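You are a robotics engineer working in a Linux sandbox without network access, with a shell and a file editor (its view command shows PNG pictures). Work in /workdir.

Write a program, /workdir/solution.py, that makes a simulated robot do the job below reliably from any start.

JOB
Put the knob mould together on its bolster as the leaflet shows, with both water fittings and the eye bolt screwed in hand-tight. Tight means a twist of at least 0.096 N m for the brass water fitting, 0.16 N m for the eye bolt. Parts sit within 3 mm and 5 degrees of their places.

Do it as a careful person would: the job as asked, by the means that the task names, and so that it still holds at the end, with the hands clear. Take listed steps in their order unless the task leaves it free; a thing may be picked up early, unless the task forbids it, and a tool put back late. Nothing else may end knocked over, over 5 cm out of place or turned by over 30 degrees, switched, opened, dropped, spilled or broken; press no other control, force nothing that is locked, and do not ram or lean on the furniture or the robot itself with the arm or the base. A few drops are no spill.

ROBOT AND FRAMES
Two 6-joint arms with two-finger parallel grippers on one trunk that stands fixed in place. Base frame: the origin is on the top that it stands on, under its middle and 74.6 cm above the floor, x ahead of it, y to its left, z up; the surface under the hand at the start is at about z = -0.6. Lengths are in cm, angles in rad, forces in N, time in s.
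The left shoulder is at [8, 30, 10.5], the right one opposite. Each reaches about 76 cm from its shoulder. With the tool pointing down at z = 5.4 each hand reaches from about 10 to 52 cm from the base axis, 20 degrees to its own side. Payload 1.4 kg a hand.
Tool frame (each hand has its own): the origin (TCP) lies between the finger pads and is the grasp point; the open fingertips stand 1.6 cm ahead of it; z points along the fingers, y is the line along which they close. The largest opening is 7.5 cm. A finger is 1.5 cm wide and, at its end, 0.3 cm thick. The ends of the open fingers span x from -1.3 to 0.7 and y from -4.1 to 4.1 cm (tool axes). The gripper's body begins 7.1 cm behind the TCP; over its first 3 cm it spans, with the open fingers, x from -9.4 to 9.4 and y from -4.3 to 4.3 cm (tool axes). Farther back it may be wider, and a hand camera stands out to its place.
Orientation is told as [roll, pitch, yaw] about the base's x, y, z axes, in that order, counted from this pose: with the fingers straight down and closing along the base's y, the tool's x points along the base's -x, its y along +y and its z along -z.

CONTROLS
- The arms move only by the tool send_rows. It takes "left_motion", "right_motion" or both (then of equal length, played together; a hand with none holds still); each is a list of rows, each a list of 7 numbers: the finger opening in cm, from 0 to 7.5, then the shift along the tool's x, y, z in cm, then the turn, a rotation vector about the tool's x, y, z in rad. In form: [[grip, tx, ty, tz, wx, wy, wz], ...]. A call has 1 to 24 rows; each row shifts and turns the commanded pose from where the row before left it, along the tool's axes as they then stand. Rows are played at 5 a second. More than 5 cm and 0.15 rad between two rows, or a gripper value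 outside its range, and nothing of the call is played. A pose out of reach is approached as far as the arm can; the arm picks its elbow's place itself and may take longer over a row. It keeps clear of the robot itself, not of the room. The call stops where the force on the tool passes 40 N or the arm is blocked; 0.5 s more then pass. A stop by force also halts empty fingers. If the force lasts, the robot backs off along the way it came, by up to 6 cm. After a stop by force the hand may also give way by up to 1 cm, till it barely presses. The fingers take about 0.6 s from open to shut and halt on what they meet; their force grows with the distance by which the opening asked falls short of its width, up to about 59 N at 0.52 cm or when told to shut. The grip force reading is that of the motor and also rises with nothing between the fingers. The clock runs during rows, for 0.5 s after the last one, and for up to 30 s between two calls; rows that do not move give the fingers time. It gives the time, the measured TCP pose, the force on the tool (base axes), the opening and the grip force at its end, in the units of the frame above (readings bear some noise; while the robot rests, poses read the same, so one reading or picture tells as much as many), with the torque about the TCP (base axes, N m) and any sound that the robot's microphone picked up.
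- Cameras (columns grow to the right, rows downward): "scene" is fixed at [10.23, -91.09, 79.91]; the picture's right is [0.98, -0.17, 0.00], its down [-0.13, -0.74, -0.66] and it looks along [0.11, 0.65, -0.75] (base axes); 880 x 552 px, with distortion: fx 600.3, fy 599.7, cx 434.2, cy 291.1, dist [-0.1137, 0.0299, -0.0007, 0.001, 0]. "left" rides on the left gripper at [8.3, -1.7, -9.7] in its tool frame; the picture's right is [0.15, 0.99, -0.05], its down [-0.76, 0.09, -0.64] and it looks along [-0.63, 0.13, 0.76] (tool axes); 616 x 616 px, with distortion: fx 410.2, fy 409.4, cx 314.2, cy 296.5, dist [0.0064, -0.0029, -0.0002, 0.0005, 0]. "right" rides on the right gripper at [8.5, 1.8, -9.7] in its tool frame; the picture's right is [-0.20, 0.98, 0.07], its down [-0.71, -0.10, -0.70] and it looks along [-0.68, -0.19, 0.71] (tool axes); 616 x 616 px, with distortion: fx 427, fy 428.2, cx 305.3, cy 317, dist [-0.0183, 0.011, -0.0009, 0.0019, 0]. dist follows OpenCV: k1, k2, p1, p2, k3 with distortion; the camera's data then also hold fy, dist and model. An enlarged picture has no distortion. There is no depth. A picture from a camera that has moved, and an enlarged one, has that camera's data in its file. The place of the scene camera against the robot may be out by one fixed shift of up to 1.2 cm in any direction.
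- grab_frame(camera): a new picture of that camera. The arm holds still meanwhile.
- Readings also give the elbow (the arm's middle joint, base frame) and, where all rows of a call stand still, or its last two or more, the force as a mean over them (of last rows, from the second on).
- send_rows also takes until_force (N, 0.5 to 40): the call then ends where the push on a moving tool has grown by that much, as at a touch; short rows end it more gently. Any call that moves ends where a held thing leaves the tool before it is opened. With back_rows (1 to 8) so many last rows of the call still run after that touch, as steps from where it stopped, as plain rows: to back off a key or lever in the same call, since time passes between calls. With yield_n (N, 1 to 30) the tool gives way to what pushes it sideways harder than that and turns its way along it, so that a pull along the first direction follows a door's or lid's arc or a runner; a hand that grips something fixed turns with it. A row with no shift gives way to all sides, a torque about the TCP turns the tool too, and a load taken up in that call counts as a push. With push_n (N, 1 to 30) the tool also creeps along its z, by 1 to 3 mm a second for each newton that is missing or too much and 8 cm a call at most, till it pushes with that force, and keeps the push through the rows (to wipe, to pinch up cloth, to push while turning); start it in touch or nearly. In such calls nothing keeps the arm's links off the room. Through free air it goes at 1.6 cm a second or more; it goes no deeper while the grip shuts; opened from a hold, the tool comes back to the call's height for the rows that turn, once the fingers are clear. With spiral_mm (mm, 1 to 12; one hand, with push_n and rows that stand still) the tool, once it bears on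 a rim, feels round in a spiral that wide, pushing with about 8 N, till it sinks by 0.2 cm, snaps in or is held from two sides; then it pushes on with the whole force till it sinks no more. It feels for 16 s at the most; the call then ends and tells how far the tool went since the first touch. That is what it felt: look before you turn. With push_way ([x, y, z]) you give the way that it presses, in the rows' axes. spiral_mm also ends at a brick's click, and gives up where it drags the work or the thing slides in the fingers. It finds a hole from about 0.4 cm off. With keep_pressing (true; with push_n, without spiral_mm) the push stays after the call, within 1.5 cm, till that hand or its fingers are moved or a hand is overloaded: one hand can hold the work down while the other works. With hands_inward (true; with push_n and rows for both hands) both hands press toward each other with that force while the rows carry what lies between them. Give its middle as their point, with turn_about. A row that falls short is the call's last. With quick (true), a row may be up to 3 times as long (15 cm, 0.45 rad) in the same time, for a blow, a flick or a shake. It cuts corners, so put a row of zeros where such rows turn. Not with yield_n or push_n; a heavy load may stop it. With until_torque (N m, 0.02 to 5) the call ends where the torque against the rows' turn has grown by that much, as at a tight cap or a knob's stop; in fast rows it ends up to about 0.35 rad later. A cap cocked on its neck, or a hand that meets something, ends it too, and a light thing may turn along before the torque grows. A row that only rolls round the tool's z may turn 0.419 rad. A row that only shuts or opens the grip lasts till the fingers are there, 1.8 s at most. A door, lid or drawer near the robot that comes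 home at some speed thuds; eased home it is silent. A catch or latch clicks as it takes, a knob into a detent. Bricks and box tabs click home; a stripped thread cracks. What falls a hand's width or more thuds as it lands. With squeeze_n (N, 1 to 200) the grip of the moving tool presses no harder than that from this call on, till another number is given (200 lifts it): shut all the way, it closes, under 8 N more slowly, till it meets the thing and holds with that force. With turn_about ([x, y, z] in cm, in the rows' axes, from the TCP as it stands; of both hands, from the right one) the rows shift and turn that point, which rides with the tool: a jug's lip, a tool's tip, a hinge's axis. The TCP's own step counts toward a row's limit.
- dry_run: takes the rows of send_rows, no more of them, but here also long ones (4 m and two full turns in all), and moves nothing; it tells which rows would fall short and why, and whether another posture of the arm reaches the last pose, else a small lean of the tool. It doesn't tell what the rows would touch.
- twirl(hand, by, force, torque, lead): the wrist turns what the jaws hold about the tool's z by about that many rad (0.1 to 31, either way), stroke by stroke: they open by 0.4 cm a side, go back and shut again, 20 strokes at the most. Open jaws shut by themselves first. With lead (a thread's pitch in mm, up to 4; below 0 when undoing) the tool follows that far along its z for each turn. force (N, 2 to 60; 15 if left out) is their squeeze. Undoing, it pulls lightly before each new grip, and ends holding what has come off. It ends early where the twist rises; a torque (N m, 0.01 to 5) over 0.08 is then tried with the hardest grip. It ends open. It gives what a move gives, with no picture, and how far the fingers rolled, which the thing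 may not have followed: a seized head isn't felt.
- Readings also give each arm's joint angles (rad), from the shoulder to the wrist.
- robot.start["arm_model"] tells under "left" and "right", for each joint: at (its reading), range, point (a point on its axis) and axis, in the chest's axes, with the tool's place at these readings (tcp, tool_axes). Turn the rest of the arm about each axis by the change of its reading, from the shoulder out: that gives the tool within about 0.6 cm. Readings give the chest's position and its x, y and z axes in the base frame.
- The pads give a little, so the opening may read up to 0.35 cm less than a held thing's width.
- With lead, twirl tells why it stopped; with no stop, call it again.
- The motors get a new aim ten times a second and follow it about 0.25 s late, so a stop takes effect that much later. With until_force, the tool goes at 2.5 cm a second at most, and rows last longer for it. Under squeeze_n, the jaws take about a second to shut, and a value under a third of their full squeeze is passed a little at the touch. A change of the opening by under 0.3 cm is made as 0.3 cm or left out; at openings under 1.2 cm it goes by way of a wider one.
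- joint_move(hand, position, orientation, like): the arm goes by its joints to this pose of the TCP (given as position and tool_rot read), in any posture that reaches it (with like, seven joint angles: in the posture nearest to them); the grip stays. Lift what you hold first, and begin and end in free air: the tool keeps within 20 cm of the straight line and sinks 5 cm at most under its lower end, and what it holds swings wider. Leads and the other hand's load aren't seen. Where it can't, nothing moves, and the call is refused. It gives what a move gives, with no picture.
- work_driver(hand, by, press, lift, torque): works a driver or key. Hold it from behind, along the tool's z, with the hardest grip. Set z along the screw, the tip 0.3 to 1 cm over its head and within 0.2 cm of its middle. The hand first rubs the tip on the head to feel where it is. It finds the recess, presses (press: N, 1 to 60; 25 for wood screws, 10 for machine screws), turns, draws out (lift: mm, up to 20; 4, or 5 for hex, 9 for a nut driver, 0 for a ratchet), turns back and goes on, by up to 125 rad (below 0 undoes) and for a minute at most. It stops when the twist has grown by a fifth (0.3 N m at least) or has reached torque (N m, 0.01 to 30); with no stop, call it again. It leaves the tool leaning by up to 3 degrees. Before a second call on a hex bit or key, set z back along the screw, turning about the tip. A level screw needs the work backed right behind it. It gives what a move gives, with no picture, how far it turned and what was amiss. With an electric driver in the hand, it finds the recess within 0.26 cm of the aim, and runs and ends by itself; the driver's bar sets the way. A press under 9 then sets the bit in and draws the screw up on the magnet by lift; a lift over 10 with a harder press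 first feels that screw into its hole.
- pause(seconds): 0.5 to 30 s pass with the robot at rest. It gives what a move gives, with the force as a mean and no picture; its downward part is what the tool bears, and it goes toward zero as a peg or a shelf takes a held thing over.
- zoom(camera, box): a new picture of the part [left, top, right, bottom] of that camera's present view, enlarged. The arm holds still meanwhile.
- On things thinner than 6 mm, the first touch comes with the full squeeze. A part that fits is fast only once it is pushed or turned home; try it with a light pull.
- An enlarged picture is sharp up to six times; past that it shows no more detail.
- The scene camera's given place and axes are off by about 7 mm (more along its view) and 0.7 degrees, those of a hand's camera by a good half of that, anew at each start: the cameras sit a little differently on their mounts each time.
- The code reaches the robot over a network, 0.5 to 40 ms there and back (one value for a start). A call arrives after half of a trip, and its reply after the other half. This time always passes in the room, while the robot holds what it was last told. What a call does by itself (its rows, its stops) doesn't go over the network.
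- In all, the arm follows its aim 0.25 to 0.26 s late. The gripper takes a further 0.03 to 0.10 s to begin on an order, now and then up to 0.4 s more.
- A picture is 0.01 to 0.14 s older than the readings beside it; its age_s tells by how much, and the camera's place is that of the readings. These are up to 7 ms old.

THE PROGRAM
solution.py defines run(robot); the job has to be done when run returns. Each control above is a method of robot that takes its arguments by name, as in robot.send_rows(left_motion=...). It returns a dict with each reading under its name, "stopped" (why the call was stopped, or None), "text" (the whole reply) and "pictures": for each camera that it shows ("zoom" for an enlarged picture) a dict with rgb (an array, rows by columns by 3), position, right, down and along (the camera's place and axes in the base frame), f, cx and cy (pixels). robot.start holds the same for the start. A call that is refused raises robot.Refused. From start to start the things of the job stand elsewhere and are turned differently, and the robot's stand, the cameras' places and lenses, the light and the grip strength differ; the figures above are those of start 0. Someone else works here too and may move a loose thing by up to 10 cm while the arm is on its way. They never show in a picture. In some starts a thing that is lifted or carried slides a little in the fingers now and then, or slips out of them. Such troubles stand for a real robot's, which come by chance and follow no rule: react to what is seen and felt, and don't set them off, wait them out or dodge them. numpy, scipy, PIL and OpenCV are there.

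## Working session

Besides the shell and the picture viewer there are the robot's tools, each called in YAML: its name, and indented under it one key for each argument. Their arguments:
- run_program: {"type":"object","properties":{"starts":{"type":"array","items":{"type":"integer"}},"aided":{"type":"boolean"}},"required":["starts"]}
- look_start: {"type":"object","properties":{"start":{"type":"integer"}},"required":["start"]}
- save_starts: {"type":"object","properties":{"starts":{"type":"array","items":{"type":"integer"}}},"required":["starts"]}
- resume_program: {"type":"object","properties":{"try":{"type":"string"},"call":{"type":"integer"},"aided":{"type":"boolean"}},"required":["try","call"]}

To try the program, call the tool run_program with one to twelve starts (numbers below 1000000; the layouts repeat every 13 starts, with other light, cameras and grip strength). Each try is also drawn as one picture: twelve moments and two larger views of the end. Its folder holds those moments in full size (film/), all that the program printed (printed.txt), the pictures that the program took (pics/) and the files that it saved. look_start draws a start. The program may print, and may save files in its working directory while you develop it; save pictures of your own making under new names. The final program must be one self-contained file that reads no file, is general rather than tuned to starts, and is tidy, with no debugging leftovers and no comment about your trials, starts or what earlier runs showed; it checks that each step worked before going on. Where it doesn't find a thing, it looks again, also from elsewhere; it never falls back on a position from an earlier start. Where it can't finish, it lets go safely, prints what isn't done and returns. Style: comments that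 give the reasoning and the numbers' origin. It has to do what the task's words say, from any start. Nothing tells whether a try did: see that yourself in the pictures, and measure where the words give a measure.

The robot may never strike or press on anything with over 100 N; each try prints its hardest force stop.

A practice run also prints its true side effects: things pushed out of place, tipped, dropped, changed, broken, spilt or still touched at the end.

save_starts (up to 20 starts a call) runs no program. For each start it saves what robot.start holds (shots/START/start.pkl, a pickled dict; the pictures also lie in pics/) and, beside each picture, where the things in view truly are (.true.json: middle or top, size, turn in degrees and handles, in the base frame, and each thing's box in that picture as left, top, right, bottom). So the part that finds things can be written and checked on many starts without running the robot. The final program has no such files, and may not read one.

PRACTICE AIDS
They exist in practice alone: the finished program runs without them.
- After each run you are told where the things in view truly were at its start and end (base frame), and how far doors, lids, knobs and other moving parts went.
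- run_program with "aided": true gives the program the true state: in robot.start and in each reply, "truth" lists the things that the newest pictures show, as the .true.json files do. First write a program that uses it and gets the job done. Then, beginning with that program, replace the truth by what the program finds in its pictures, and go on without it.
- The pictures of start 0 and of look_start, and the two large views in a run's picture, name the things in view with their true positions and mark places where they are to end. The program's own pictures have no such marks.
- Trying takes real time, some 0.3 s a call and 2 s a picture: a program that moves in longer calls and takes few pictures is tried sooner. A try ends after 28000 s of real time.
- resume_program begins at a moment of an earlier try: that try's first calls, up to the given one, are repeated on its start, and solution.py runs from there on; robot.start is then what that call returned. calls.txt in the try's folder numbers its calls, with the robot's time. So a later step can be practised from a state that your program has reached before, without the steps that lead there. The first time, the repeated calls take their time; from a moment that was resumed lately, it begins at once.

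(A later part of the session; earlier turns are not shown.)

View /workdir/runs/002_start1/pics/000_scene.png

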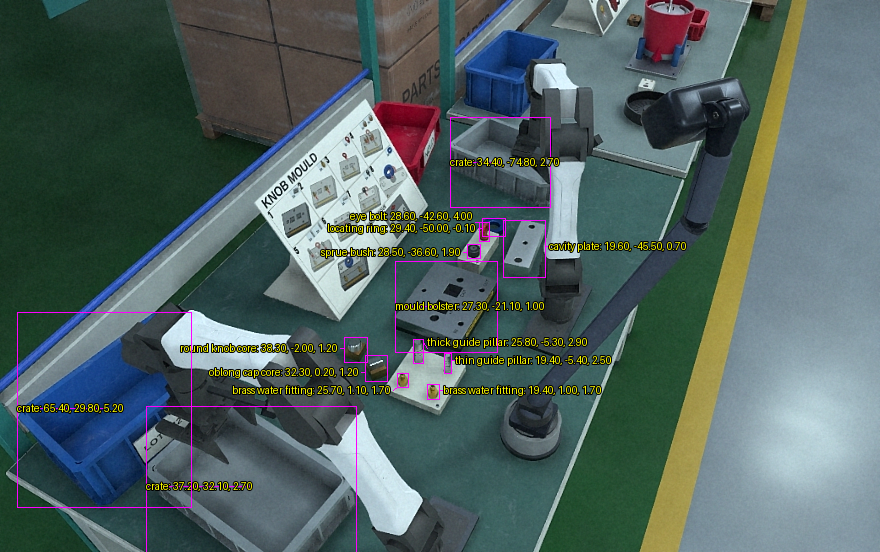

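```bash
cd /workdir; python -c "
import numpy, scipy, cv2, PIL
print(numpy.__version__, scipy.__version__, cv2.__version__, PIL.__version__)
"; python -c "import torch" ; python -c "import sklearn"; python -c "import matplotlib"; python -c "import numba"; which gcc cc g++
mkdir -p v; cat > mont.py <<'E'
import cv2, numpy as np, sys
def mont(files,out,cols=2,scale=1.0):
    ims=[cv2.imread(f) if isinstance(f,str) else f for f in files]
    ims=[cv2.resize(i,None,fx=scale,fy=scale,interpolation=cv2.INTER_AREA if scale<1 else cv2.INTER_CUBIC) for i in ims]
    h=max(i.shape[0] for i in ims); w=max(i.shape[1] for i in ims)
    rows=(len(ims)+cols-1)//cols
    M=np.zeros((rows*h,cols*w,3),np.uint8)
    for k,i in enumerate(ims):
        M[k//cols*h:k//cols*h+i.shape[0],k%cols*w:k%cols*w+i.shape[1]]=i
    cv2.imwrite(out,M)
if __name__=='__main__':
    mont(sys.argv[4:],sys.argv[1],int(sys.argv[2]),float(sys.argv[3]))
E
python mont.py v/a.png 2 1 shots/{2,3,4,5}/pics/000_scene.png
python mont.py v/b.png 2 1 shots/{6,7,8,9}/pics/000_scene.png
python mont.py v/c.png 2 1 shots/{10,11,12,13}/pics/000_scene.png
python - <<'E'
import pickle,json,os
for s in range(20):
    d=pickle.load(open(f'shots/{s}/start.pkl','rb'))
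    p=d['pictures']['scene']
    print(s,'cam',p['position'],p['along'],p['f'],p['rgb'].shape,'L',d['left_position'],'R',d['right_position'], d['right_tool_rot'])
    f=f'shots/{s}/pics/000_scene.true.json'
    if os.path.exists(f) and s<15:
        for t in json.load(open(f))['things']:
            print('    ',t['name'],t['centre'],t['size'],t['yaw'],t['tilt'],t['foot_top_z'], {k:v for k,v in t.items() if k not in('name','centre','size','yaw','tilt','foot_top_z','box')} or '')
E
```

```text
2.3.5 1.16.1 4.12.0 12.3.0
0 cam [ 10.23 -91.09  79.91] [ 0.1138  0.6494 -0.7519] 600.3 (552, 880, 3) L [39.66, 29.64, 12.04] R [39.65, -29.69, 12.5] [0.005, 0.017, 0.0]
     thick guide pillar [24.6, -10.4, 2.8] [1.6, 1.6, 6.2] -93.0 0 [-0.3, 5.9] 
     round knob core [33.1, -11.0, 1.2] [2.9, 2.9, 3.7] -67.0 0 [-0.6, 3.1] 
     oblong cap core [32.7, -5.7, 1.2] [2.9, 2.9, 3.7] -13.0 0 [-0.6, 3.1] 
     cavity plate [14.7, -46.6, 0.8] [14.6, 5.4, 2.7] -108.0 0 [-0.6, 2.1] 
     sprue bush [25.4, -42.3, 1.9] [2.7, 2.7, 4.2] -93.0 0 [-0.2, 4.0] 
     locating ring [27.5, -60.2, 0.0] [5.1, 5.1, 1.3] -118.0 0 [-0.6, 0.7] 
     brass water fitting [24.9, -4.5, 1.7] [1.9, 1.7, 3.3] -93.0 0 [0.1, 3.4] 
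     eye bolt [25.1, -47.8, 3.8] [3.7, 1.9, 5.1] -93.0 0 [1.3, 6.4] 
     crate [39.3, 27.3, 2.7] [31.8, 21.1, 6.5] -4.0 0 [-0.6, 5.9] 
     leaflet [52.1, -35.6, 11.8] [39.4, 18.0, 24.9] -72.0 0 [-0.6, 24.3] 
     mould bolster [25.6, -28.5, 1.1] [17.5, 13.6, 3.4] -92.0 0 [-0.6, 2.8] 
     crate [69.4, 20.1, 5.8] [31.2, 20.0, 12.8] -91.0 0 [-0.6, 12.2] 
1 cam [-17.58  68.2  106.45] [ 0.3245 -0.6383 -0.698 ] 684.6 (552, 880, 3) L [39.65, 29.66, 11.69] R [18.95, -62.74, 12.15] [-0.014, 0.0, -0.002]
     thick guide pillar [25.8, -5.3, 2.9] [1.7, 1.7, 6.8] -89.0 0 [-0.5, 6.3] 
     thin guide pillar [19.4, -5.4, 2.5] [1.4, 1.4, 6.1] -89.0 0 [-0.5, 5.6] 
     round knob core [38.3, -2.0, 1.2] [3.2, 3.2, 4.0] -85.0 0 [-0.8, 3.2] 
     oblong cap core [32.3, 0.2, 1.2] [3.2, 3.2, 4.0] -36.0 0 [-0.8, 3.2] 
     cavity plate [19.6, -45.5, 0.7] [16.0, 5.9, 3.0] -83.0 0 [-0.8, 2.1] 
     sprue bush [28.5, -36.6, 1.9] [3.0, 3.0, 4.6] -89.0 0 [-0.4, 4.2] 
     locating ring [29.4, -50.0, -0.1] [5.5, 5.5, 1.4] -76.0 0 [-0.8, 0.5] 
     brass water fitting [25.7, 1.1, 1.7] [2.1, 1.8, 3.6] -89.0 0 [-0.1, 3.5] 
     brass water fitting [19.4, 1.0, 1.7] [2.1, 1.8, 3.6] -89.0 0 [-0.1, 3.5] 
     eye bolt [28.6, -42.6, 4.0] [4.0, 2.1, 5.6] -89.0 0 [1.2, 6.8] 
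     crate [37.2, 32.1, 2.7] [30.5, 18.8, 7.0] -7.0 0 [-0.8, 6.2] 
     crate [34.4, -74.8, 2.7] [30.5, 18.8, 7.0] -11.0 0 [-0.8, 6.2] 
     crate [65.4, 29.8, 5.2] [30.5, 19.0, 12.0] -100.0 0 [-0.8, 11.2] 
     mould bolster [27.3, -21.1, 1.0] [19.2, 14.9, 3.7] -89.0 0 [-0.8, 2.9] 
2 cam [-24.21  51.06  73.  ] [ 0.4883 -0.6593 -0.5717] 702.8 (552, 880, 3) L [39.77, 29.65, 12.34] R [39.59, -29.62, 12.8] [0.007, 0.014, 0.006]
     thick guide pillar [25.2, -6.5, 3.2] [1.5, 1.5, 6.2] -85.0 0 [0.2, 6.3] 
     thin guide pillar [19.4, -7.0, 2.9] [1.3, 1.3, 5.5] -85.0 0 [0.2, 5.6] 
     round knob core [31.6, 4.7, 1.7] [2.9, 2.9, 3.6] -102.0 0 [-0.1, 3.5] 
     oblong cap core [29.8, -9.8, 1.7] [2.9, 2.9, 3.6] 15.0 0 [-0.1, 3.5] 
     cavity plate [14.7, -46.3, 1.2] [14.4, 5.3, 2.7] -105.0 0 [-0.1, 2.6] 
     sprue bush [30.6, -38.1, 2.3] [2.7, 2.7, 4.1] -85.0 0 [0.3, 4.4] 
     locating ring [37.4, -54.8, 0.5] [5.0, 5.0, 1.3] -70.0 0 [-0.1, 1.1] 
     brass water fitting [24.7, -0.8, 2.2] [1.9, 1.6, 3.3] -85.0 0 [0.5, 3.8] 
     brass water fitting [18.9, -1.3, 2.2] [1.9, 1.6, 3.3] -85.0 0 [0.5, 3.8] 
     eye bolt [31.1, -43.4, 4.2] [3.6, 1.9, 5.1] -85.0 0 [1.7, 6.8] 
     leaflet [47.9, -22.2, 12.2] [39.0, 17.9, 24.6] -80.0 0 [-0.1, 24.5] 
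     crate [33.4, 32.3, 3.3] [31.6, 19.6, 6.9] 6.0 0 [-0.1, 6.8] 
     mould bolster [28.2, -22.4, 1.6] [17.3, 13.5, 3.4] -85.0 0 [-0.1, 3.2] 
     crate [63.2, 30.7, 5.9] [32.5, 19.6, 12.1] -80.0 0 [-0.1, 12.0] 
3 cam [-42.72  63.7   94.4 ] [ 0.5235 -0.6309 -0.5726] 691.4 (552, 880, 3) L [39.76, 29.66, 11.88] R [15.95, -53.83, 12.21] [0.002, 0.007, -0.005]
     thick guide pillar [22.4, -12.2, 3.5] [1.7, 1.7, 6.7] -95.0 0 [0.2, 6.9] 
     thin guide pillar [28.6, -12.7, 3.1] [1.4, 1.4, 6.0] -95.0 0 [0.2, 6.1] 
     round knob core [37.2, -5.2, 1.8] [3.1, 3.1, 4.0] -89.0 0 [-0.2, 3.8] 
     oblong cap core [36.3, -12.4, 1.8] [3.1, 3.1, 4.0] 41.0 0 [-0.2, 3.8] 
     cavity plate [15.8, -49.1, 1.3] [15.7, 5.8, 2.9] -76.0 0 [-0.2, 2.8] 
     sprue bush [28.5, -44.2, 2.5] [2.9, 2.9, 4.5] -95.0 0 [0.3, 4.8] 
     locating ring [33.3, -61.9, 0.5] [5.4, 5.4, 1.4] -85.0 0 [-0.2, 1.2] 
     brass water fitting [29.1, -6.4, 2.4] [2.1, 1.8, 3.6] -95.0 0 [0.6, 4.1] 
     brass water fitting [22.9, -5.9, 2.4] [2.1, 1.8, 3.6] -95.0 0 [0.6, 4.1] 
     eye bolt [28.0, -50.0, 4.6] [4.0, 2.1, 5.5] -95.0 0 [1.8, 7.4] 
     crate [44.9, 28.8, 3.6] [32.4, 18.9, 7.5] -5.0 0 [-0.2, 7.4] 
     crate [34.2, -80.6, 3.6] [32.4, 18.9, 7.5] -34.0 0 [-0.2, 7.4] 
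     mould bolster [33.2, -28.6, 1.7] [18.9, 14.7, 3.7] -110.0 0 [-0.2, 3.5] 
     crate [74.8, 16.9, 10.4] [28.6, 21.1, 11.4] -93.0 90 [-0.2, 21.0] 
4 cam [-35.   -76.42 118.7 ] [ 0.4522  0.3824 -0.8058] 712.4 (552, 880, 3) L [39.55, 29.69, 11.69] R [39.71, -29.68, 12.15] [0.003, 0.026, 0.0]
     thick guide pillar [26.3, -7.4, 3.5] [1.7, 1.7, 6.8] -88.0 0 [0.1, 6.9] 
     thin guide pillar [19.9, -7.5, 3.1] [1.4, 1.4, 6.0] -88.0 0 [0.1, 6.2] 
     round knob core [40.9, 0.3, 1.8] [3.2, 3.2, 4.0] -53.0 0 [-0.2, 3.8] 
     oblong cap core [33.9, -2.9, 1.8] [3.2, 3.2, 4.0] 11.0 0 [-0.2, 3.8] 
     cavity plate [17.4, -50.9, 1.3] [15.9, 5.8, 3.0] -88.0 0 [-0.2, 2.8] 
     sprue bush [29.6, -38.6, 2.5] [3.0, 3.0, 4.6] -88.0 0 [0.2, 4.8] 
     locating ring [37.4, -53.0, 0.5] [5.5, 5.5, 1.4] -107.0 0 [-0.2, 1.2] 
     brass water fitting [26.1, -1.0, 2.3] [2.1, 1.8, 3.6] -88.0 0 [0.5, 4.1] 
     brass water fitting [19.7, -1.2, 2.3] [2.1, 1.8, 3.6] -88.0 0 [0.5, 4.1] 
     eye bolt [29.8, -44.6, 4.6] [4.0, 2.1, 5.6] -88.0 0 [1.8, 7.4] 
     crate [37.5, 32.5, 3.5] [28.2, 20.3, 7.3] 4.0 0 [-0.2, 7.1] 
     leaflet [52.4, -27.5, 12.7] [41.0, 18.8, 25.9] -93.0 0 [-0.2, 25.7] 
     mould bolster [28.1, -23.1, 1.7] [19.1, 14.8, 3.7] -88.0 0 [-0.2, 3.5] 
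     crate [66.5, 25.2, 5.6] [31.0, 20.0, 11.5] -80.0 0 [-0.2, 11.3] 
     crate [39.1, -72.1, 3.5] [28.2, 20.3, 7.3] 179.0 180 [-0.2, 7.1] 
5 cam [-22.8   53.02  68.23] [ 0.494  -0.6906 -0.5283] 696.6 (552, 880, 3) L [39.66, 29.66, 11.64] R [39.64, -29.62, 12.15] [0.005, 0.028, 0.0]
     thick guide pillar [23.0, -8.6, 3.2] [1.6, 1.6, 6.5] -91.0 0 [0.0, 6.4] 
     thin guide pillar [29.0, -8.8, 2.8] [1.3, 1.3, 5.7] -91.0 0 [0.0, 5.7] 
     round knob core [46.5, -1.3, 1.6] [3.0, 3.0, 3.8] -93.0 0 [-0.3, 3.5] 
     oblong cap core [46.4, -14.7, 1.6] [3.0, 3.0, 3.8] 13.0 0 [-0.3, 3.5] 
     cavity plate [15.2, -47.3, 1.1] [15.1, 5.5, 2.8] -75.0 0 [-0.3, 2.5] 
     sprue bush [30.9, -40.5, 2.2] [2.8, 2.8, 4.3] -91.0 0 [0.1, 4.4] 
     locating ring [36.1, -59.9, 0.3] [5.2, 5.2, 1.3] -129.0 0 [-0.3, 1.0] 
     brass water fitting [29.2, -2.7, 2.1] [2.0, 1.7, 3.4] -91.0 0 [0.4, 3.8] 
     brass water fitting [23.1, -2.6, 2.1] [2.0, 1.7, 3.4] -91.0 0 [0.4, 3.8] 
     eye bolt [30.7, -46.1, 4.3] [3.8, 2.0, 5.3] -91.0 0 [1.6, 6.9] 
     crate [42.1, 31.3, 3.0] [29.1, 21.1, 6.7] -7.0 0 [-0.3, 6.4] 
     mould bolster [32.7, -26.6, 1.4] [18.2, 14.1, 3.5] -98.0 0 [-0.3, 3.2] 
     leaflet [62.4, -26.0, 13.9] [45.0, 20.7, 28.4] -91.0 0 [-0.3, 28.1] 
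     crate [70.7, 25.4, 5.4] [30.9, 20.3, 11.5] -97.0 0 [-0.3, 11.2] 
6 cam [-34.46  28.13  78.09] [ 0.5399 -0.5352 -0.6497] 677.8 (552, 880, 3) L [39.6, 29.68, 11.66] R [39.64, -29.7, 12.15] [0.005, 0.028, 0.012]
     thick guide pillar [19.3, -4.7, 3.2] [1.7, 1.7, 6.7] -87.0 0 [-0.1, 6.5] 
     thin guide pillar [25.6, -4.4, 2.8] [1.4, 1.4, 5.9] -87.0 0 [-0.1, 5.8] 
     round knob core [35.2, 0.4, 1.5] [3.1, 3.1, 3.9] -141.0 0 [-0.4, 3.5] 
     oblong cap core [29.9, 3.3, 1.5] [3.1, 3.1, 3.9] 5.0 0 [-0.4, 3.5] 
     cavity plate [20.3, -43.6, 1.0] [15.6, 5.7, 2.9] -78.0 0 [-0.4, 2.5] 
     sprue bush [29.4, -35.8, 2.2] [2.9, 2.9, 4.5] -87.0 0 [0.0, 4.5] 
     locating ring [38.5, -42.5, 0.2] [5.4, 5.4, 1.4] -73.0 0 [-0.4, 0.9] 
     brass water fitting [25.3, 1.8, 2.1] [2.0, 1.8, 3.5] -87.0 0 [0.3, 3.8] 
     brass water fitting [19.0, 1.5, 2.1] [2.0, 1.8, 3.5] -87.0 0 [0.3, 3.8] 
     eye bolt [29.7, -41.6, 4.3] [3.9, 2.1, 5.5] -87.0 0 [1.5, 7.0] 
     crate [35.1, 34.2, 3.0] [28.1, 19.1, 6.8] 4.0 0 [-0.4, 6.4] 
     mould bolster [31.6, -18.9, 1.4] [18.7, 14.6, 3.6] -60.0 0 [-0.4, 3.2] 
     crate [64.5, 31.5, 6.0] [31.2, 19.3, 12.9] -89.0 0 [-0.4, 12.5] 
     leaflet [57.5, -9.9, 12.4] [40.5, 18.6, 25.6] -70.0 0 [-0.4, 25.1] 
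     crate [39.6, -67.6, 3.0] [28.1, 19.1, 6.8] -12.0 0 [-0.4, 6.4] 
7 cam [ 6.64 52.1  84.21] [ 0.1386 -0.6654 -0.7335] 577.3 (552, 880, 3) L [39.52, 29.69, 11.4] R [39.75, -29.71, 12.43] [0.0, 0.014, 0.002]
     thick guide pillar [26.9, -12.8, 3.0] [1.7, 1.7, 6.9] -97.0 0 [-0.5, 6.4] 
     thin guide pillar [20.5, -12.0, 2.6] [1.4, 1.4, 6.1] -97.0 0 [-0.5, 5.7] 
     round knob core [32.6, -8.7, 1.2] [3.2, 3.2, 4.1] -117.0 0 [-0.8, 3.3] 
     oblong cap core [33.3, -14.6, 1.2] [3.2, 3.2, 4.1] -36.0 0 [-0.8, 3.3] 
     cavity plate [9.7, -50.4, 0.7] [16.1, 5.9, 3.0] -45.0 0 [-0.8, 2.2] 
     sprue bush [25.5, -44.1, 1.9] [3.0, 3.0, 4.6] -97.0 0 [-0.4, 4.3] 
     locating ring [25.1, -57.5, -0.1] [5.6, 5.6, 1.4] -106.0 0 [-0.8, 0.6] 
     brass water fitting [27.6, -6.4, 1.8] [2.1, 1.8, 3.6] -97.0 0 [0.0, 3.6] 
     brass water fitting [21.2, -5.6, 1.8] [2.1, 1.8, 3.6] -97.0 0 [0.0, 3.6] 
     eye bolt [24.8, -50.0, 4.1] [4.1, 2.1, 5.7] -97.0 0 [1.3, 6.9] 
     crate [43.2, 24.8, 2.7] [28.2, 19.1, 7.0] -6.0 0 [-0.8, 6.2] 
     leaflet [51.3, -33.6, 13.3] [44.5, 20.4, 28.1] -110.0 0 [-0.8, 27.3] 
     mould bolster [28.1, -30.5, 1.1] [19.3, 15.0, 3.8] -102.0 0 [-0.8, 3.0] 
     crate [70.3, 17.0, 13.4] [28.4, 20.1, 12.5] 76.0 90 [-0.8, 27.6] 
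8 cam [ -1.81  -2.11 104.94] [ 0.2793 -0.1178 -0.953 ] 669.9 (552, 880, 3) L [39.88, 29.67, 12.38] R [39.62, -29.69, 12.17] [0.003, 0.028, 0.0]
9 cam [-28.75  37.63  71.02] [ 0.4999 -0.6469 -0.5759] 677.8 (552, 880, 3) L [39.65, 29.67, 11.66] R [18.83, -62.85, 12.13] [-0.017, 0.005, -0.004]
     thick guide pillar [30.0, -5.7, 3.2] [1.7, 1.7, 6.7] -85.0 0 [-0.2, 6.6] 
     thin guide pillar [23.7, -6.3, 2.8] [1.4, 1.4, 6.0] -85.0 0 [-0.2, 5.8] 
     round knob core [35.9, 1.8, 1.5] [3.2, 3.2, 4.0] -98.0 0 [-0.5, 3.5] 
     oblong cap core [38.6, -5.7, 1.5] [3.2, 3.2, 4.0] 35.0 0 [-0.5, 3.5] 
     cavity plate [17.0, -37.5, 1.0] [15.8, 5.8, 2.9] -90.0 0 [-0.5, 2.5] 
     sprue bush [35.3, -36.8, 2.2] [2.9, 2.9, 4.5] -85.0 0 [-0.1, 4.5] 
     locating ring [26.0, -51.8, 0.2] [5.5, 5.5, 1.4] -73.0 0 [-0.5, 0.9] 
     brass water fitting [29.4, 0.6, 2.1] [2.1, 1.8, 3.6] -85.0 0 [0.3, 3.8] 
     brass water fitting [23.1, 0.0, 2.1] [2.1, 1.8, 3.6] -85.0 0 [0.3, 3.8] 
     eye bolt [35.8, -42.6, 4.3] [4.0, 2.1, 5.6] -85.0 0 [1.5, 7.1] 
     crate [39.9, 31.2, 3.3] [28.0, 18.8, 7.5] -13.0 0 [-0.5, 7.0] 
     crate [69.5, 31.3, 5.1] [31.0, 19.5, 11.2] -83.0 0 [-0.5, 10.7] 
     crate [49.3, -71.1, 3.3] [28.0, 18.8, 7.5] -8.0 0 [-0.5, 7.0] 
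     mould bolster [34.1, -22.9, 1.4] [19.0, 14.7, 3.7] -80.0 0 [-0.5, 3.2] 
10 cam [-37.05  62.62 100.62] [ 0.4877 -0.6047 -0.6296] 698.3 (552, 880, 3) L [39.68, 29.6, 11.68] R [18.82, -62.79, 12.14] [-0.014, 0.007, -0.004]
     thick guide pillar [24.1, -5.4, 3.5] [1.6, 1.6, 6.5] -84.0 0 [0.2, 6.7] 
     thin guide pillar [30.2, -4.7, 3.1] [1.3, 1.3, 5.8] -84.0 0 [0.2, 6.0] 
     round knob core [44.5, 4.1, 1.8] [3.0, 3.0, 3.8] -64.0 0 [-0.1, 3.8] 
     oblong cap core [42.4, -1.6, 1.8] [3.0, 3.0, 3.8] 43.0 0 [-0.1, 3.8] 
     cavity plate [19.5, -42.7, 1.3] [15.2, 5.6, 2.8] -101.0 0 [-0.1, 2.8] 
     sprue bush [35.9, -35.9, 2.5] [2.8, 2.8, 4.4] -84.0 0 [0.3, 4.7] 
     locating ring [32.3, -51.6, 0.6] [5.3, 5.3, 1.3] -92.0 0 [-0.1, 1.2] 
     brass water fitting [29.5, 1.3, 2.3] [2.0, 1.7, 3.5] -84.0 0 [0.6, 4.1] 
     brass water fitting [23.5, 0.7, 2.3] [2.0, 1.7, 3.5] -84.0 0 [0.6, 4.1] 
     eye bolt [36.5, -41.6, 4.5] [3.8, 2.0, 5.4] -84.0 0 [1.8, 7.2] 
     crate [37.4, 36.7, 3.6] [29.4, 19.8, 7.4] 3.0 0 [-0.1, 7.3] 
     crate [67.5, 29.1, 5.9] [28.5, 19.0, 12.0] -84.0 0 [-0.1, 11.9] 
     crate [46.4, -71.5, 3.6] [29.4, 19.8, 7.4] -22.0 0 [-0.1, 7.3] 
     mould bolster [34.5, -22.5, 1.7] [18.3, 14.2, 3.6] -88.0 0 [-0.1, 3.5] 
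11 cam [-36.52  56.34 103.24] [ 0.4804 -0.5547 -0.6794] 705.3 (552, 880, 3) L [39.63, 29.67, 12.74] R [39.72, -29.64, 12.17] [0.005, 0.025, 0.002]
     thick guide pillar [29.7, -2.6, 2.9] [1.6, 1.6, 6.4] -84.0 0 [-0.3, 6.1] 
     thin guide pillar [23.7, -3.2, 2.5] [1.3, 1.3, 5.7] -84.0 0 [-0.3, 5.4] 
     round knob core [35.4, -3.1, 1.3] [3.0, 3.0, 3.8] -74.0 0 [-0.6, 3.2] 
     oblong cap core [33.6, 6.5, 1.3] [3.0, 3.0, 3.8] 21.0 0 [-0.6, 3.2] 
     cavity plate [26.4, -40.5, 0.8] [15.1, 5.5, 2.8] -84.0 0 [-0.6, 2.2] 
     sprue bush [35.7, -33.7, 1.9] [2.8, 2.8, 4.3] -84.0 0 [-0.2, 4.1] 
     locating ring [43.3, -40.3, 0.0] [5.2, 5.2, 1.3] -89.0 0 [-0.6, 0.7] 
     brass water fitting [29.0, 3.4, 1.8] [2.0, 1.7, 3.4] -84.0 0 [0.1, 3.5] 
     brass water fitting [23.0, 2.8, 1.8] [2.0, 1.7, 3.4] -84.0 0 [0.1, 3.5] 
     eye bolt [36.4, -39.3, 3.9] [3.8, 2.0, 5.3] -84.0 0 [1.3, 6.6] 
     crate [37.8, 36.3, 2.9] [31.9, 21.3, 7.1] 11.0 0 [-0.6, 6.4] 
     mould bolster [33.0, -18.3, 1.1] [18.1, 14.1, 3.5] -84.0 0 [-0.6, 2.9] 
     leaflet [51.0, -12.0, 12.3] [41.0, 18.8, 25.9] -84.0 0 [-0.6, 25.3] 
     crate [68.1, 38.1, 4.9] [29.6, 21.4, 11.1] -80.0 0 [-0.6, 10.5] 
     crate [45.0, -68.2, 2.9] [31.9, 21.3, 7.1] -7.0 0 [-0.6, 6.4] 
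12 cam [-66.21  81.13 126.46] [ 0.521  -0.5901 -0.6167] 698.3 (552, 880, 3) L [39.95, 29.62, 12.42] R [18.84, -62.82, 12.2] [-0.018, 0.004, -0.002]
     thick guide pillar [19.1, -9.7, 2.8] [1.5, 1.5, 6.2] -92.0 0 [-0.3, 5.9] 
     thin guide pillar [24.9, -9.9, 2.5] [1.3, 1.3, 5.5] -92.0 0 [-0.3, 5.2] 
     round knob core [32.8, -6.3, 1.3] [2.9, 2.9, 3.7] -97.0 0 [-0.6, 3.1] 
     oblong cap core [32.5, -13.2, 1.3] [2.9, 2.9, 3.7] 39.0 0 [-0.6, 3.1] 
     cavity plate [11.5, -49.0, 0.8] [14.5, 5.3, 2.7] -73.0 0 [-0.6, 2.1] 
     sprue bush [26.5, -41.8, 1.9] [2.7, 2.7, 4.2] -92.0 0 [-0.2, 4.0] 
     locating ring [34.0, -54.5, 0.1] [5.0, 5.0, 1.3] -82.0 0 [-0.6, 0.7] 
     brass water fitting [25.1, -4.1, 1.8] [1.9, 1.6, 3.3] -92.0 0 [0.1, 3.4] 
     brass water fitting [19.3, -3.9, 1.8] [1.9, 1.6, 3.3] -92.0 0 [0.1, 3.4] 
     eye bolt [26.3, -47.3, 3.8] [3.7, 1.9, 5.1] -92.0 0 [1.3, 6.4] 
     crate [38.5, 29.6, 3.2] [29.2, 20.0, 7.6] -4.0 0 [-0.6, 7.0] 
     crate [31.6, -76.6, 3.2] [29.2, 20.0, 7.6] 9.0 0 [-0.6, 7.0] 
     crate [66.8, 22.5, 5.6] [29.0, 20.4, 12.3] -104.0 0 [-0.6, 11.7] 
     mould bolster [26.9, -26.7, 1.1] [17.4, 13.6, 3.4] -98.0 0 [-0.6, 2.8] 
13 cam [  14.12 -100.89   66.99] [ 0.0514  0.7256 -0.6862] 681.8 (552, 880, 3) L [39.64, 29.66, 12.04] R [39.65, -29.7, 12.49] [0.005, 0.017, 0.0]
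     thick guide pillar [24.6, -10.4, 2.8] [1.6, 1.6, 6.2] -93.0 0 [-0.3, 5.9] 
     thin guide pillar [18.7, -10.0, 2.5] [1.3, 1.3, 5.5] -93.0 0 [-0.3, 5.2] 
     round knob core [33.1, -11.0, 1.2] [2.9, 2.9, 3.7] -67.0 0 [-0.6, 3.1] 
     oblong cap core [32.7, -5.7, 1.2] [2.9, 2.9, 3.7] -13.0 0 [-0.6, 3.1] 
     cavity plate [14.7, -46.6, 0.8] [14.6, 5.4, 2.7] -108.0 0 [-0.6, 2.1] 
     sprue bush [25.4, -42.3, 1.9] [2.7, 2.7, 4.2] -93.0 0 [-0.2, 4.0] 
     locating ring [27.5, -60.2, 0.0] [5.1, 5.1, 1.3] -118.0 0 [-0.6, 0.7] 
     brass water fitting [24.9, -4.5, 1.7] [1.9, 1.7, 3.3] -93.0 0 [0.1, 3.4] 
     brass water fitting [19.1, -4.2, 1.7] [1.9, 1.7, 3.3] -93.0 0 [0.1, 3.4] 
     eye bolt [25.1, -47.8, 3.8] [3.7, 1.9, 5.1] -93.0 0 [1.3, 6.4] 
     crate [39.3, 27.3, 2.7] [31.8, 21.1, 6.5] -4.0 0 [-0.6, 5.9] 
     leaflet [52.1, -35.6, 11.8] [39.4, 18.0, 24.9] -72.0 0 [-0.6, 24.3] 
     mould bolster [25.6, -28.5, 1.1] [17.5, 13.6, 3.4] -92.0 0 [-0.6, 2.8] 
     crate [69.4, 20.1, 5.8] [31.2, 20.0, 12.8] -91.0 0 [-0.6, 12.2] 
14 cam [-15.19  52.51  69.63] [ 0.4445 -0.6911 -0.5699] 691.4 (552, 880, 3) L [39.66, 29.65, 11.68] R [18.95, -62.76, 12.17] [-0.014, 0.0, -0.002]
     thick guide pillar [25.8, -5.3, 2.9] [1.7, 1.7, 6.8] -89.0 0 [-0.5, 6.3] 
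     thin guide pillar [19.4, -5.4, 2.5] [1.4, 1.4, 6.1] -89.0 0 [-0.5, 5.6] 
     round knob core [38.3, -2.0, 1.2] [3.2, 3.2, 4.0] -85.0 0 [-0.8, 3.2] 
     oblong cap core [32.3, 0.2, 1.2] [3.2, 3.2, 4.0] -36.0 0 [-0.8, 3.2] 
     cavity plate [19.6, -45.5, 0.7] [16.0, 5.9, 3.0] -83.0 0 [-0.8, 2.1] 
     sprue bush [28.5, -36.6, 1.9] [3.0, 3.0, 4.6] -89.0 0 [-0.4, 4.2] 
     locating ring [29.4, -50.0, -0.1] [5.5, 5.5, 1.4] -76.0 0 [-0.8, 0.5] 
     brass water fitting [25.7, 1.1, 1.7] [2.1, 1.8, 3.6] -89.0 0 [-0.1, 3.5] 
     brass water fitting [19.4, 1.0, 1.7] [2.1, 1.8, 3.6] -89.0 0 [-0.1, 3.5] 
     eye bolt [28.6, -42.6, 4.0] [4.0, 2.1, 5.6] -89.0 0 [1.2, 6.8] 
     crate [37.2, 32.1, 2.7] [30.5, 18.8, 7.0] -7.0 0 [-0.8, 6.2] 
     crate [34.4, -74.8, 2.7] [30.5, 18.8, 7.0] -11.0 0 [-0.8, 6.2] 
     crate [65.4, 29.8, 5.2] [30.5, 19.0, 12.0] -100.0 0 [-0.8, 11.2] 
     mould bolster [27.3, -21.1, 1.0] [19.2, 14.9, 3.7] -89.0 0 [-0.8, 2.9] 
15 cam [-22.76  58.66  63.25] [ 0.4866 -0.734  -0.4737] 691.4 (552, 880, 3) L [39.74, 29.65, 12.34] R [39.59, -29.66, 12.8] [0.007, 0.014, 0.005]
16 cam [-29.88  22.27  85.69] [ 0.4832 -0.5446 -0.6856] 698.3 (552, 880, 3) L [39.75, 29.64, 11.89] R [15.9, -53.83, 12.21] [0.0, 0.01, -0.005]
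17 cam [-36.58 -74.99  66.  ] [ 0.6463  0.5145 -0.5636] 726.7 (552, 880, 3) L [39.54, 29.7, 11.68] R [39.69, -29.69, 12.18] [0.003, 0.026, 0.0]
18 cam [-36.76  40.9   69.35] [ 0.5591 -0.6571 -0.5057] 712.4 (552, 880, 3) L [39.66, 29.67, 11.67] R [39.66, -29.62, 12.18] [0.005, 0.028, 0.0]
19 cam [-80.53  83.77 108.05] [ 0.6161 -0.577  -0.5361] 698.3 (552, 880, 3) L [39.64, 29.66, 11.66] R [39.67, -29.7, 12.13] [0.005, 0.028, 0.014]Traceback (most recent call last):
  File "<string>", line 1, in <module>
    import torch
ModuleNotFoundError: No module named 'torch'
Traceback (most recent call last):
  File "<string>", line 1, in <module>
    import sklearn
ModuleNotFoundError: No module named 'sklearn'
Traceback (most recent call last):
  File "<string>", line 1, in <module>
    import matplotlib
ModuleNotFoundError: No module named 'matplotlib'
Traceback (most recent call last):
  File "<string>", line 1, in <module>
    import numba
ModuleNotFoundError: No module named 'numba'
which: no gcc in (/usr/local/sbin:/usr/local/bin:/usr/sbin:/usr/bin:/sbin:/bin)
which: no cc in (/usr/local/sbin:/usr/local/bin:/usr/sbin:/usr/bin:/sbin:/bin)
which: no g++ in (/usr/local/sbin:/usr/local/bin:/usr/sbin:/usr/bin:/sbin:/bin)
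```

View /workdir/v/a.png

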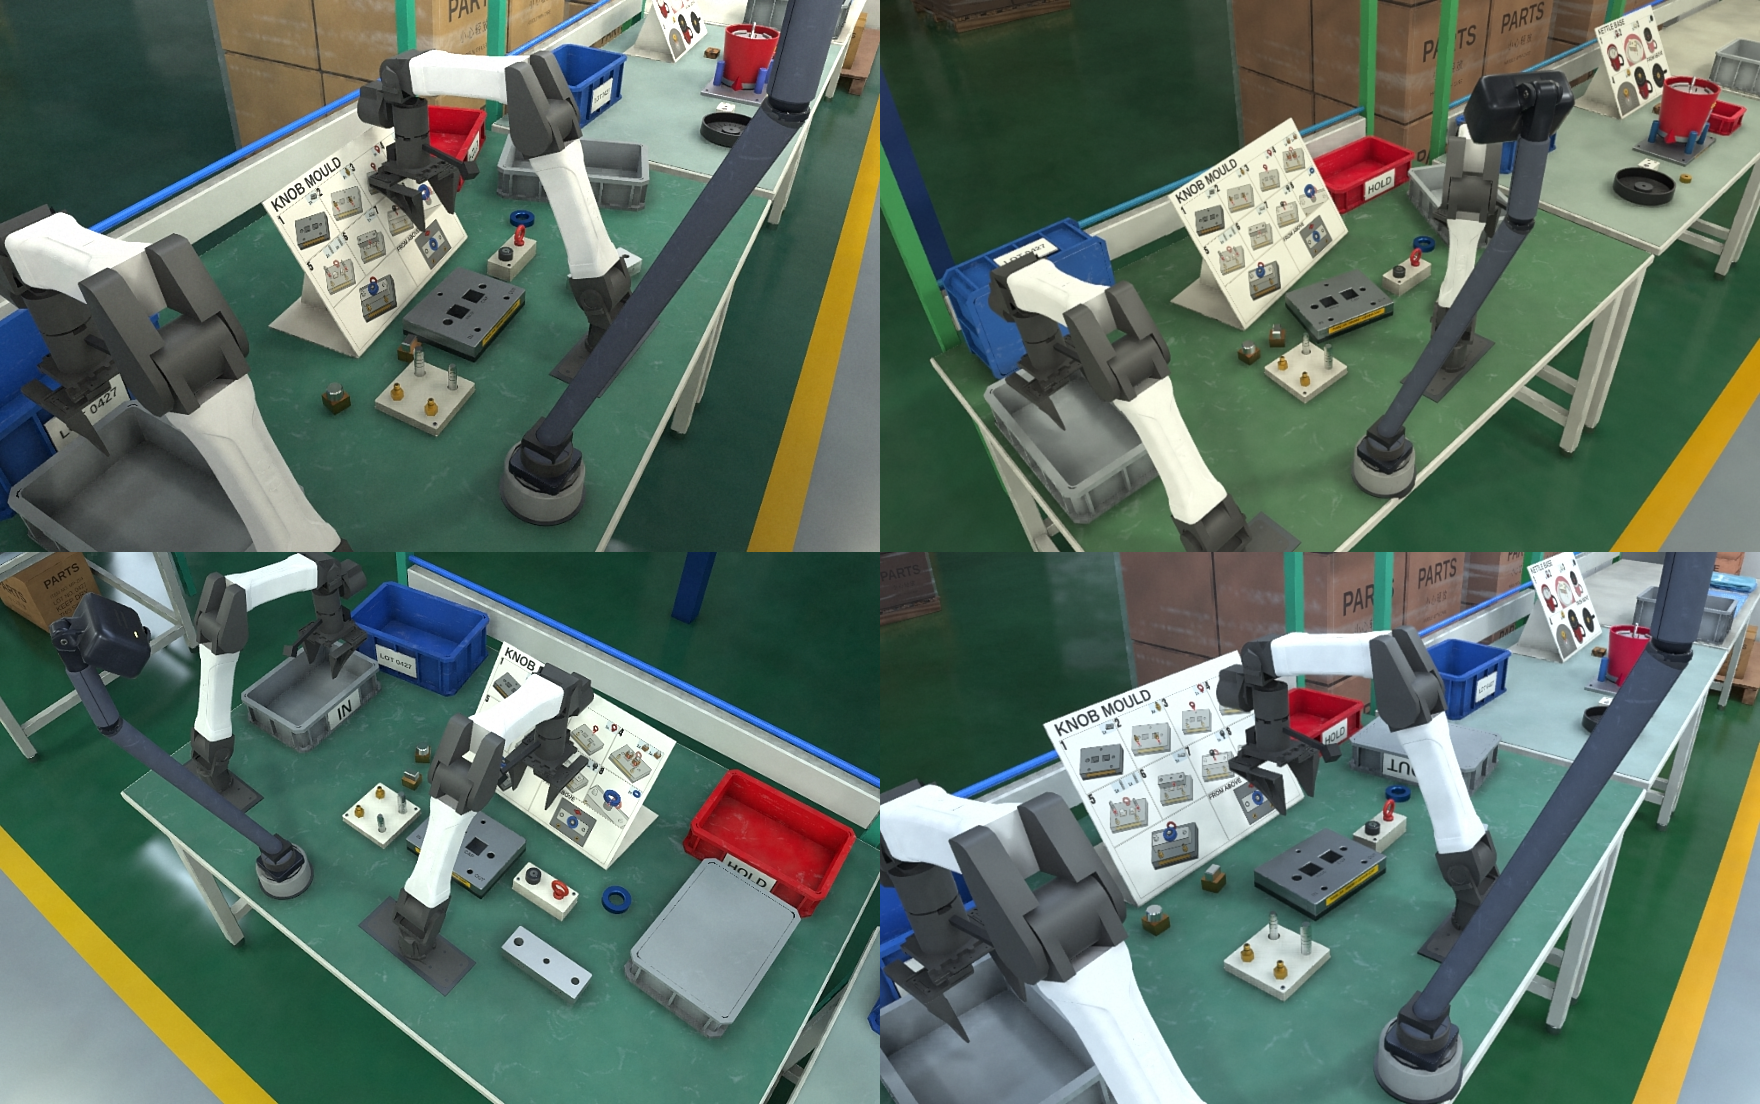

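View /workdir/v/b.png

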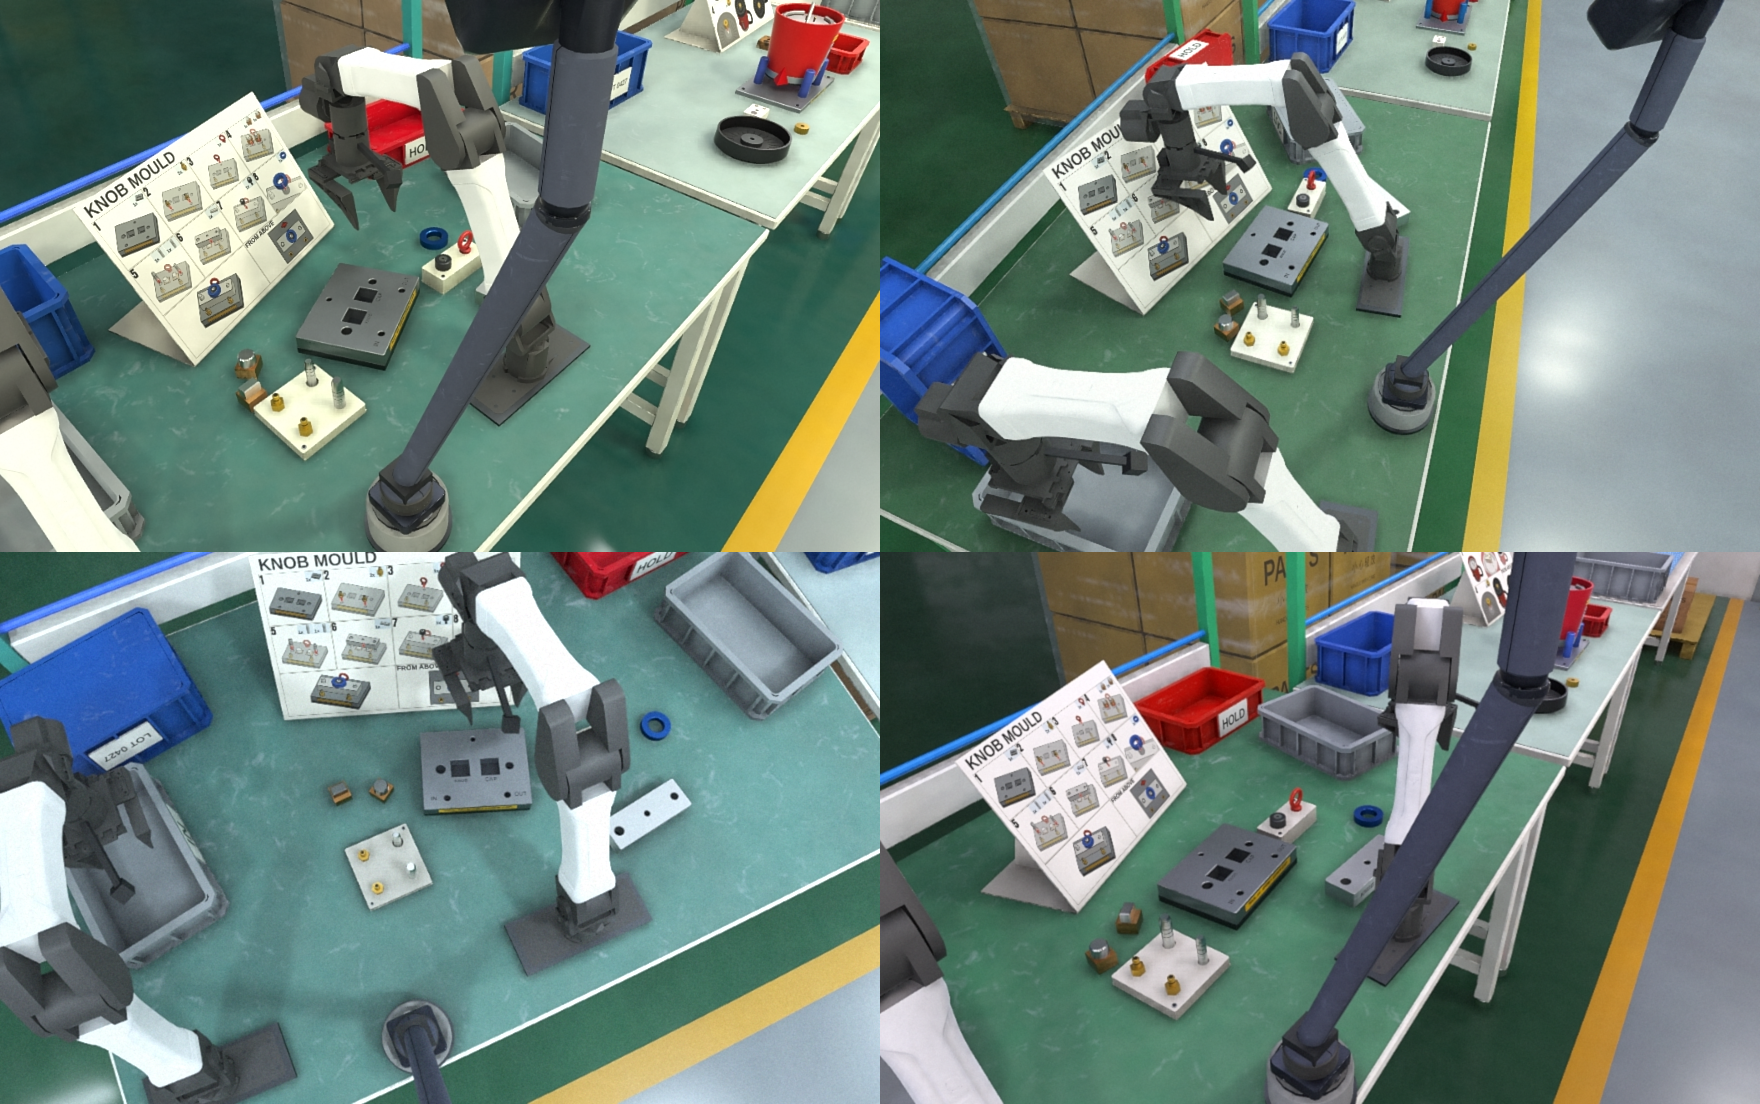

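View /workdir/v/c.png

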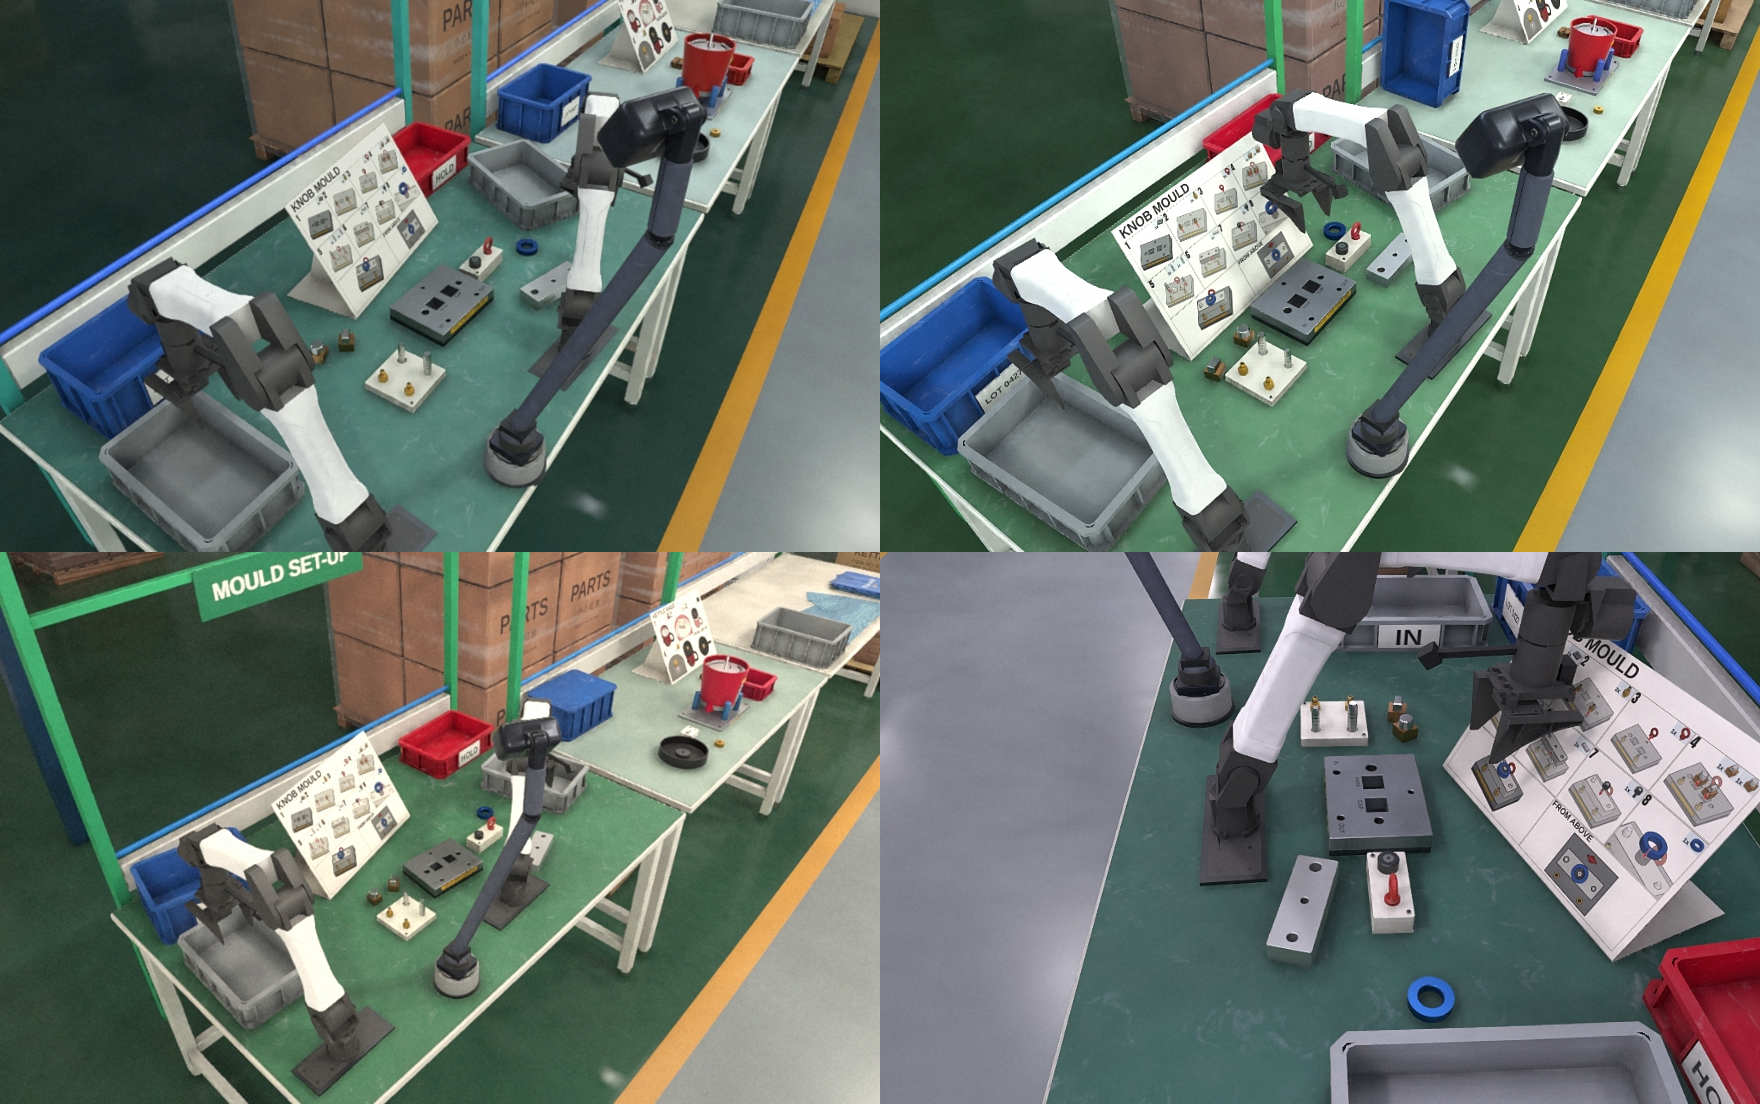

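```bash
cd /workdir; cat > solution.py <<'E'
import numpy as np, cv2, time
def run(robot):
    print([a for a in dir(robot) if not a.startswith('_')])
    print(robot.start.get('truth'))
    for i,b in enumerate([[60,100,320,360],[90,170,210,290],[170,110,290,230],[140,230,260,350],[200,160,310,270],[270,260,430,380],[200,340,360,470],[370,230,520,360]]):
        t=time.time()
        r=robot.zoom(camera='scene',box=b)
        p=r['pictures']['zoom']
        print(time.time()-t,{k:(v if k!='rgb' else v.shape) for k,v in p.items()})
        if i==0: print({k:v for k,v in r.items() if k not in('pictures','truth')})
E
```

```text
(no output)
```

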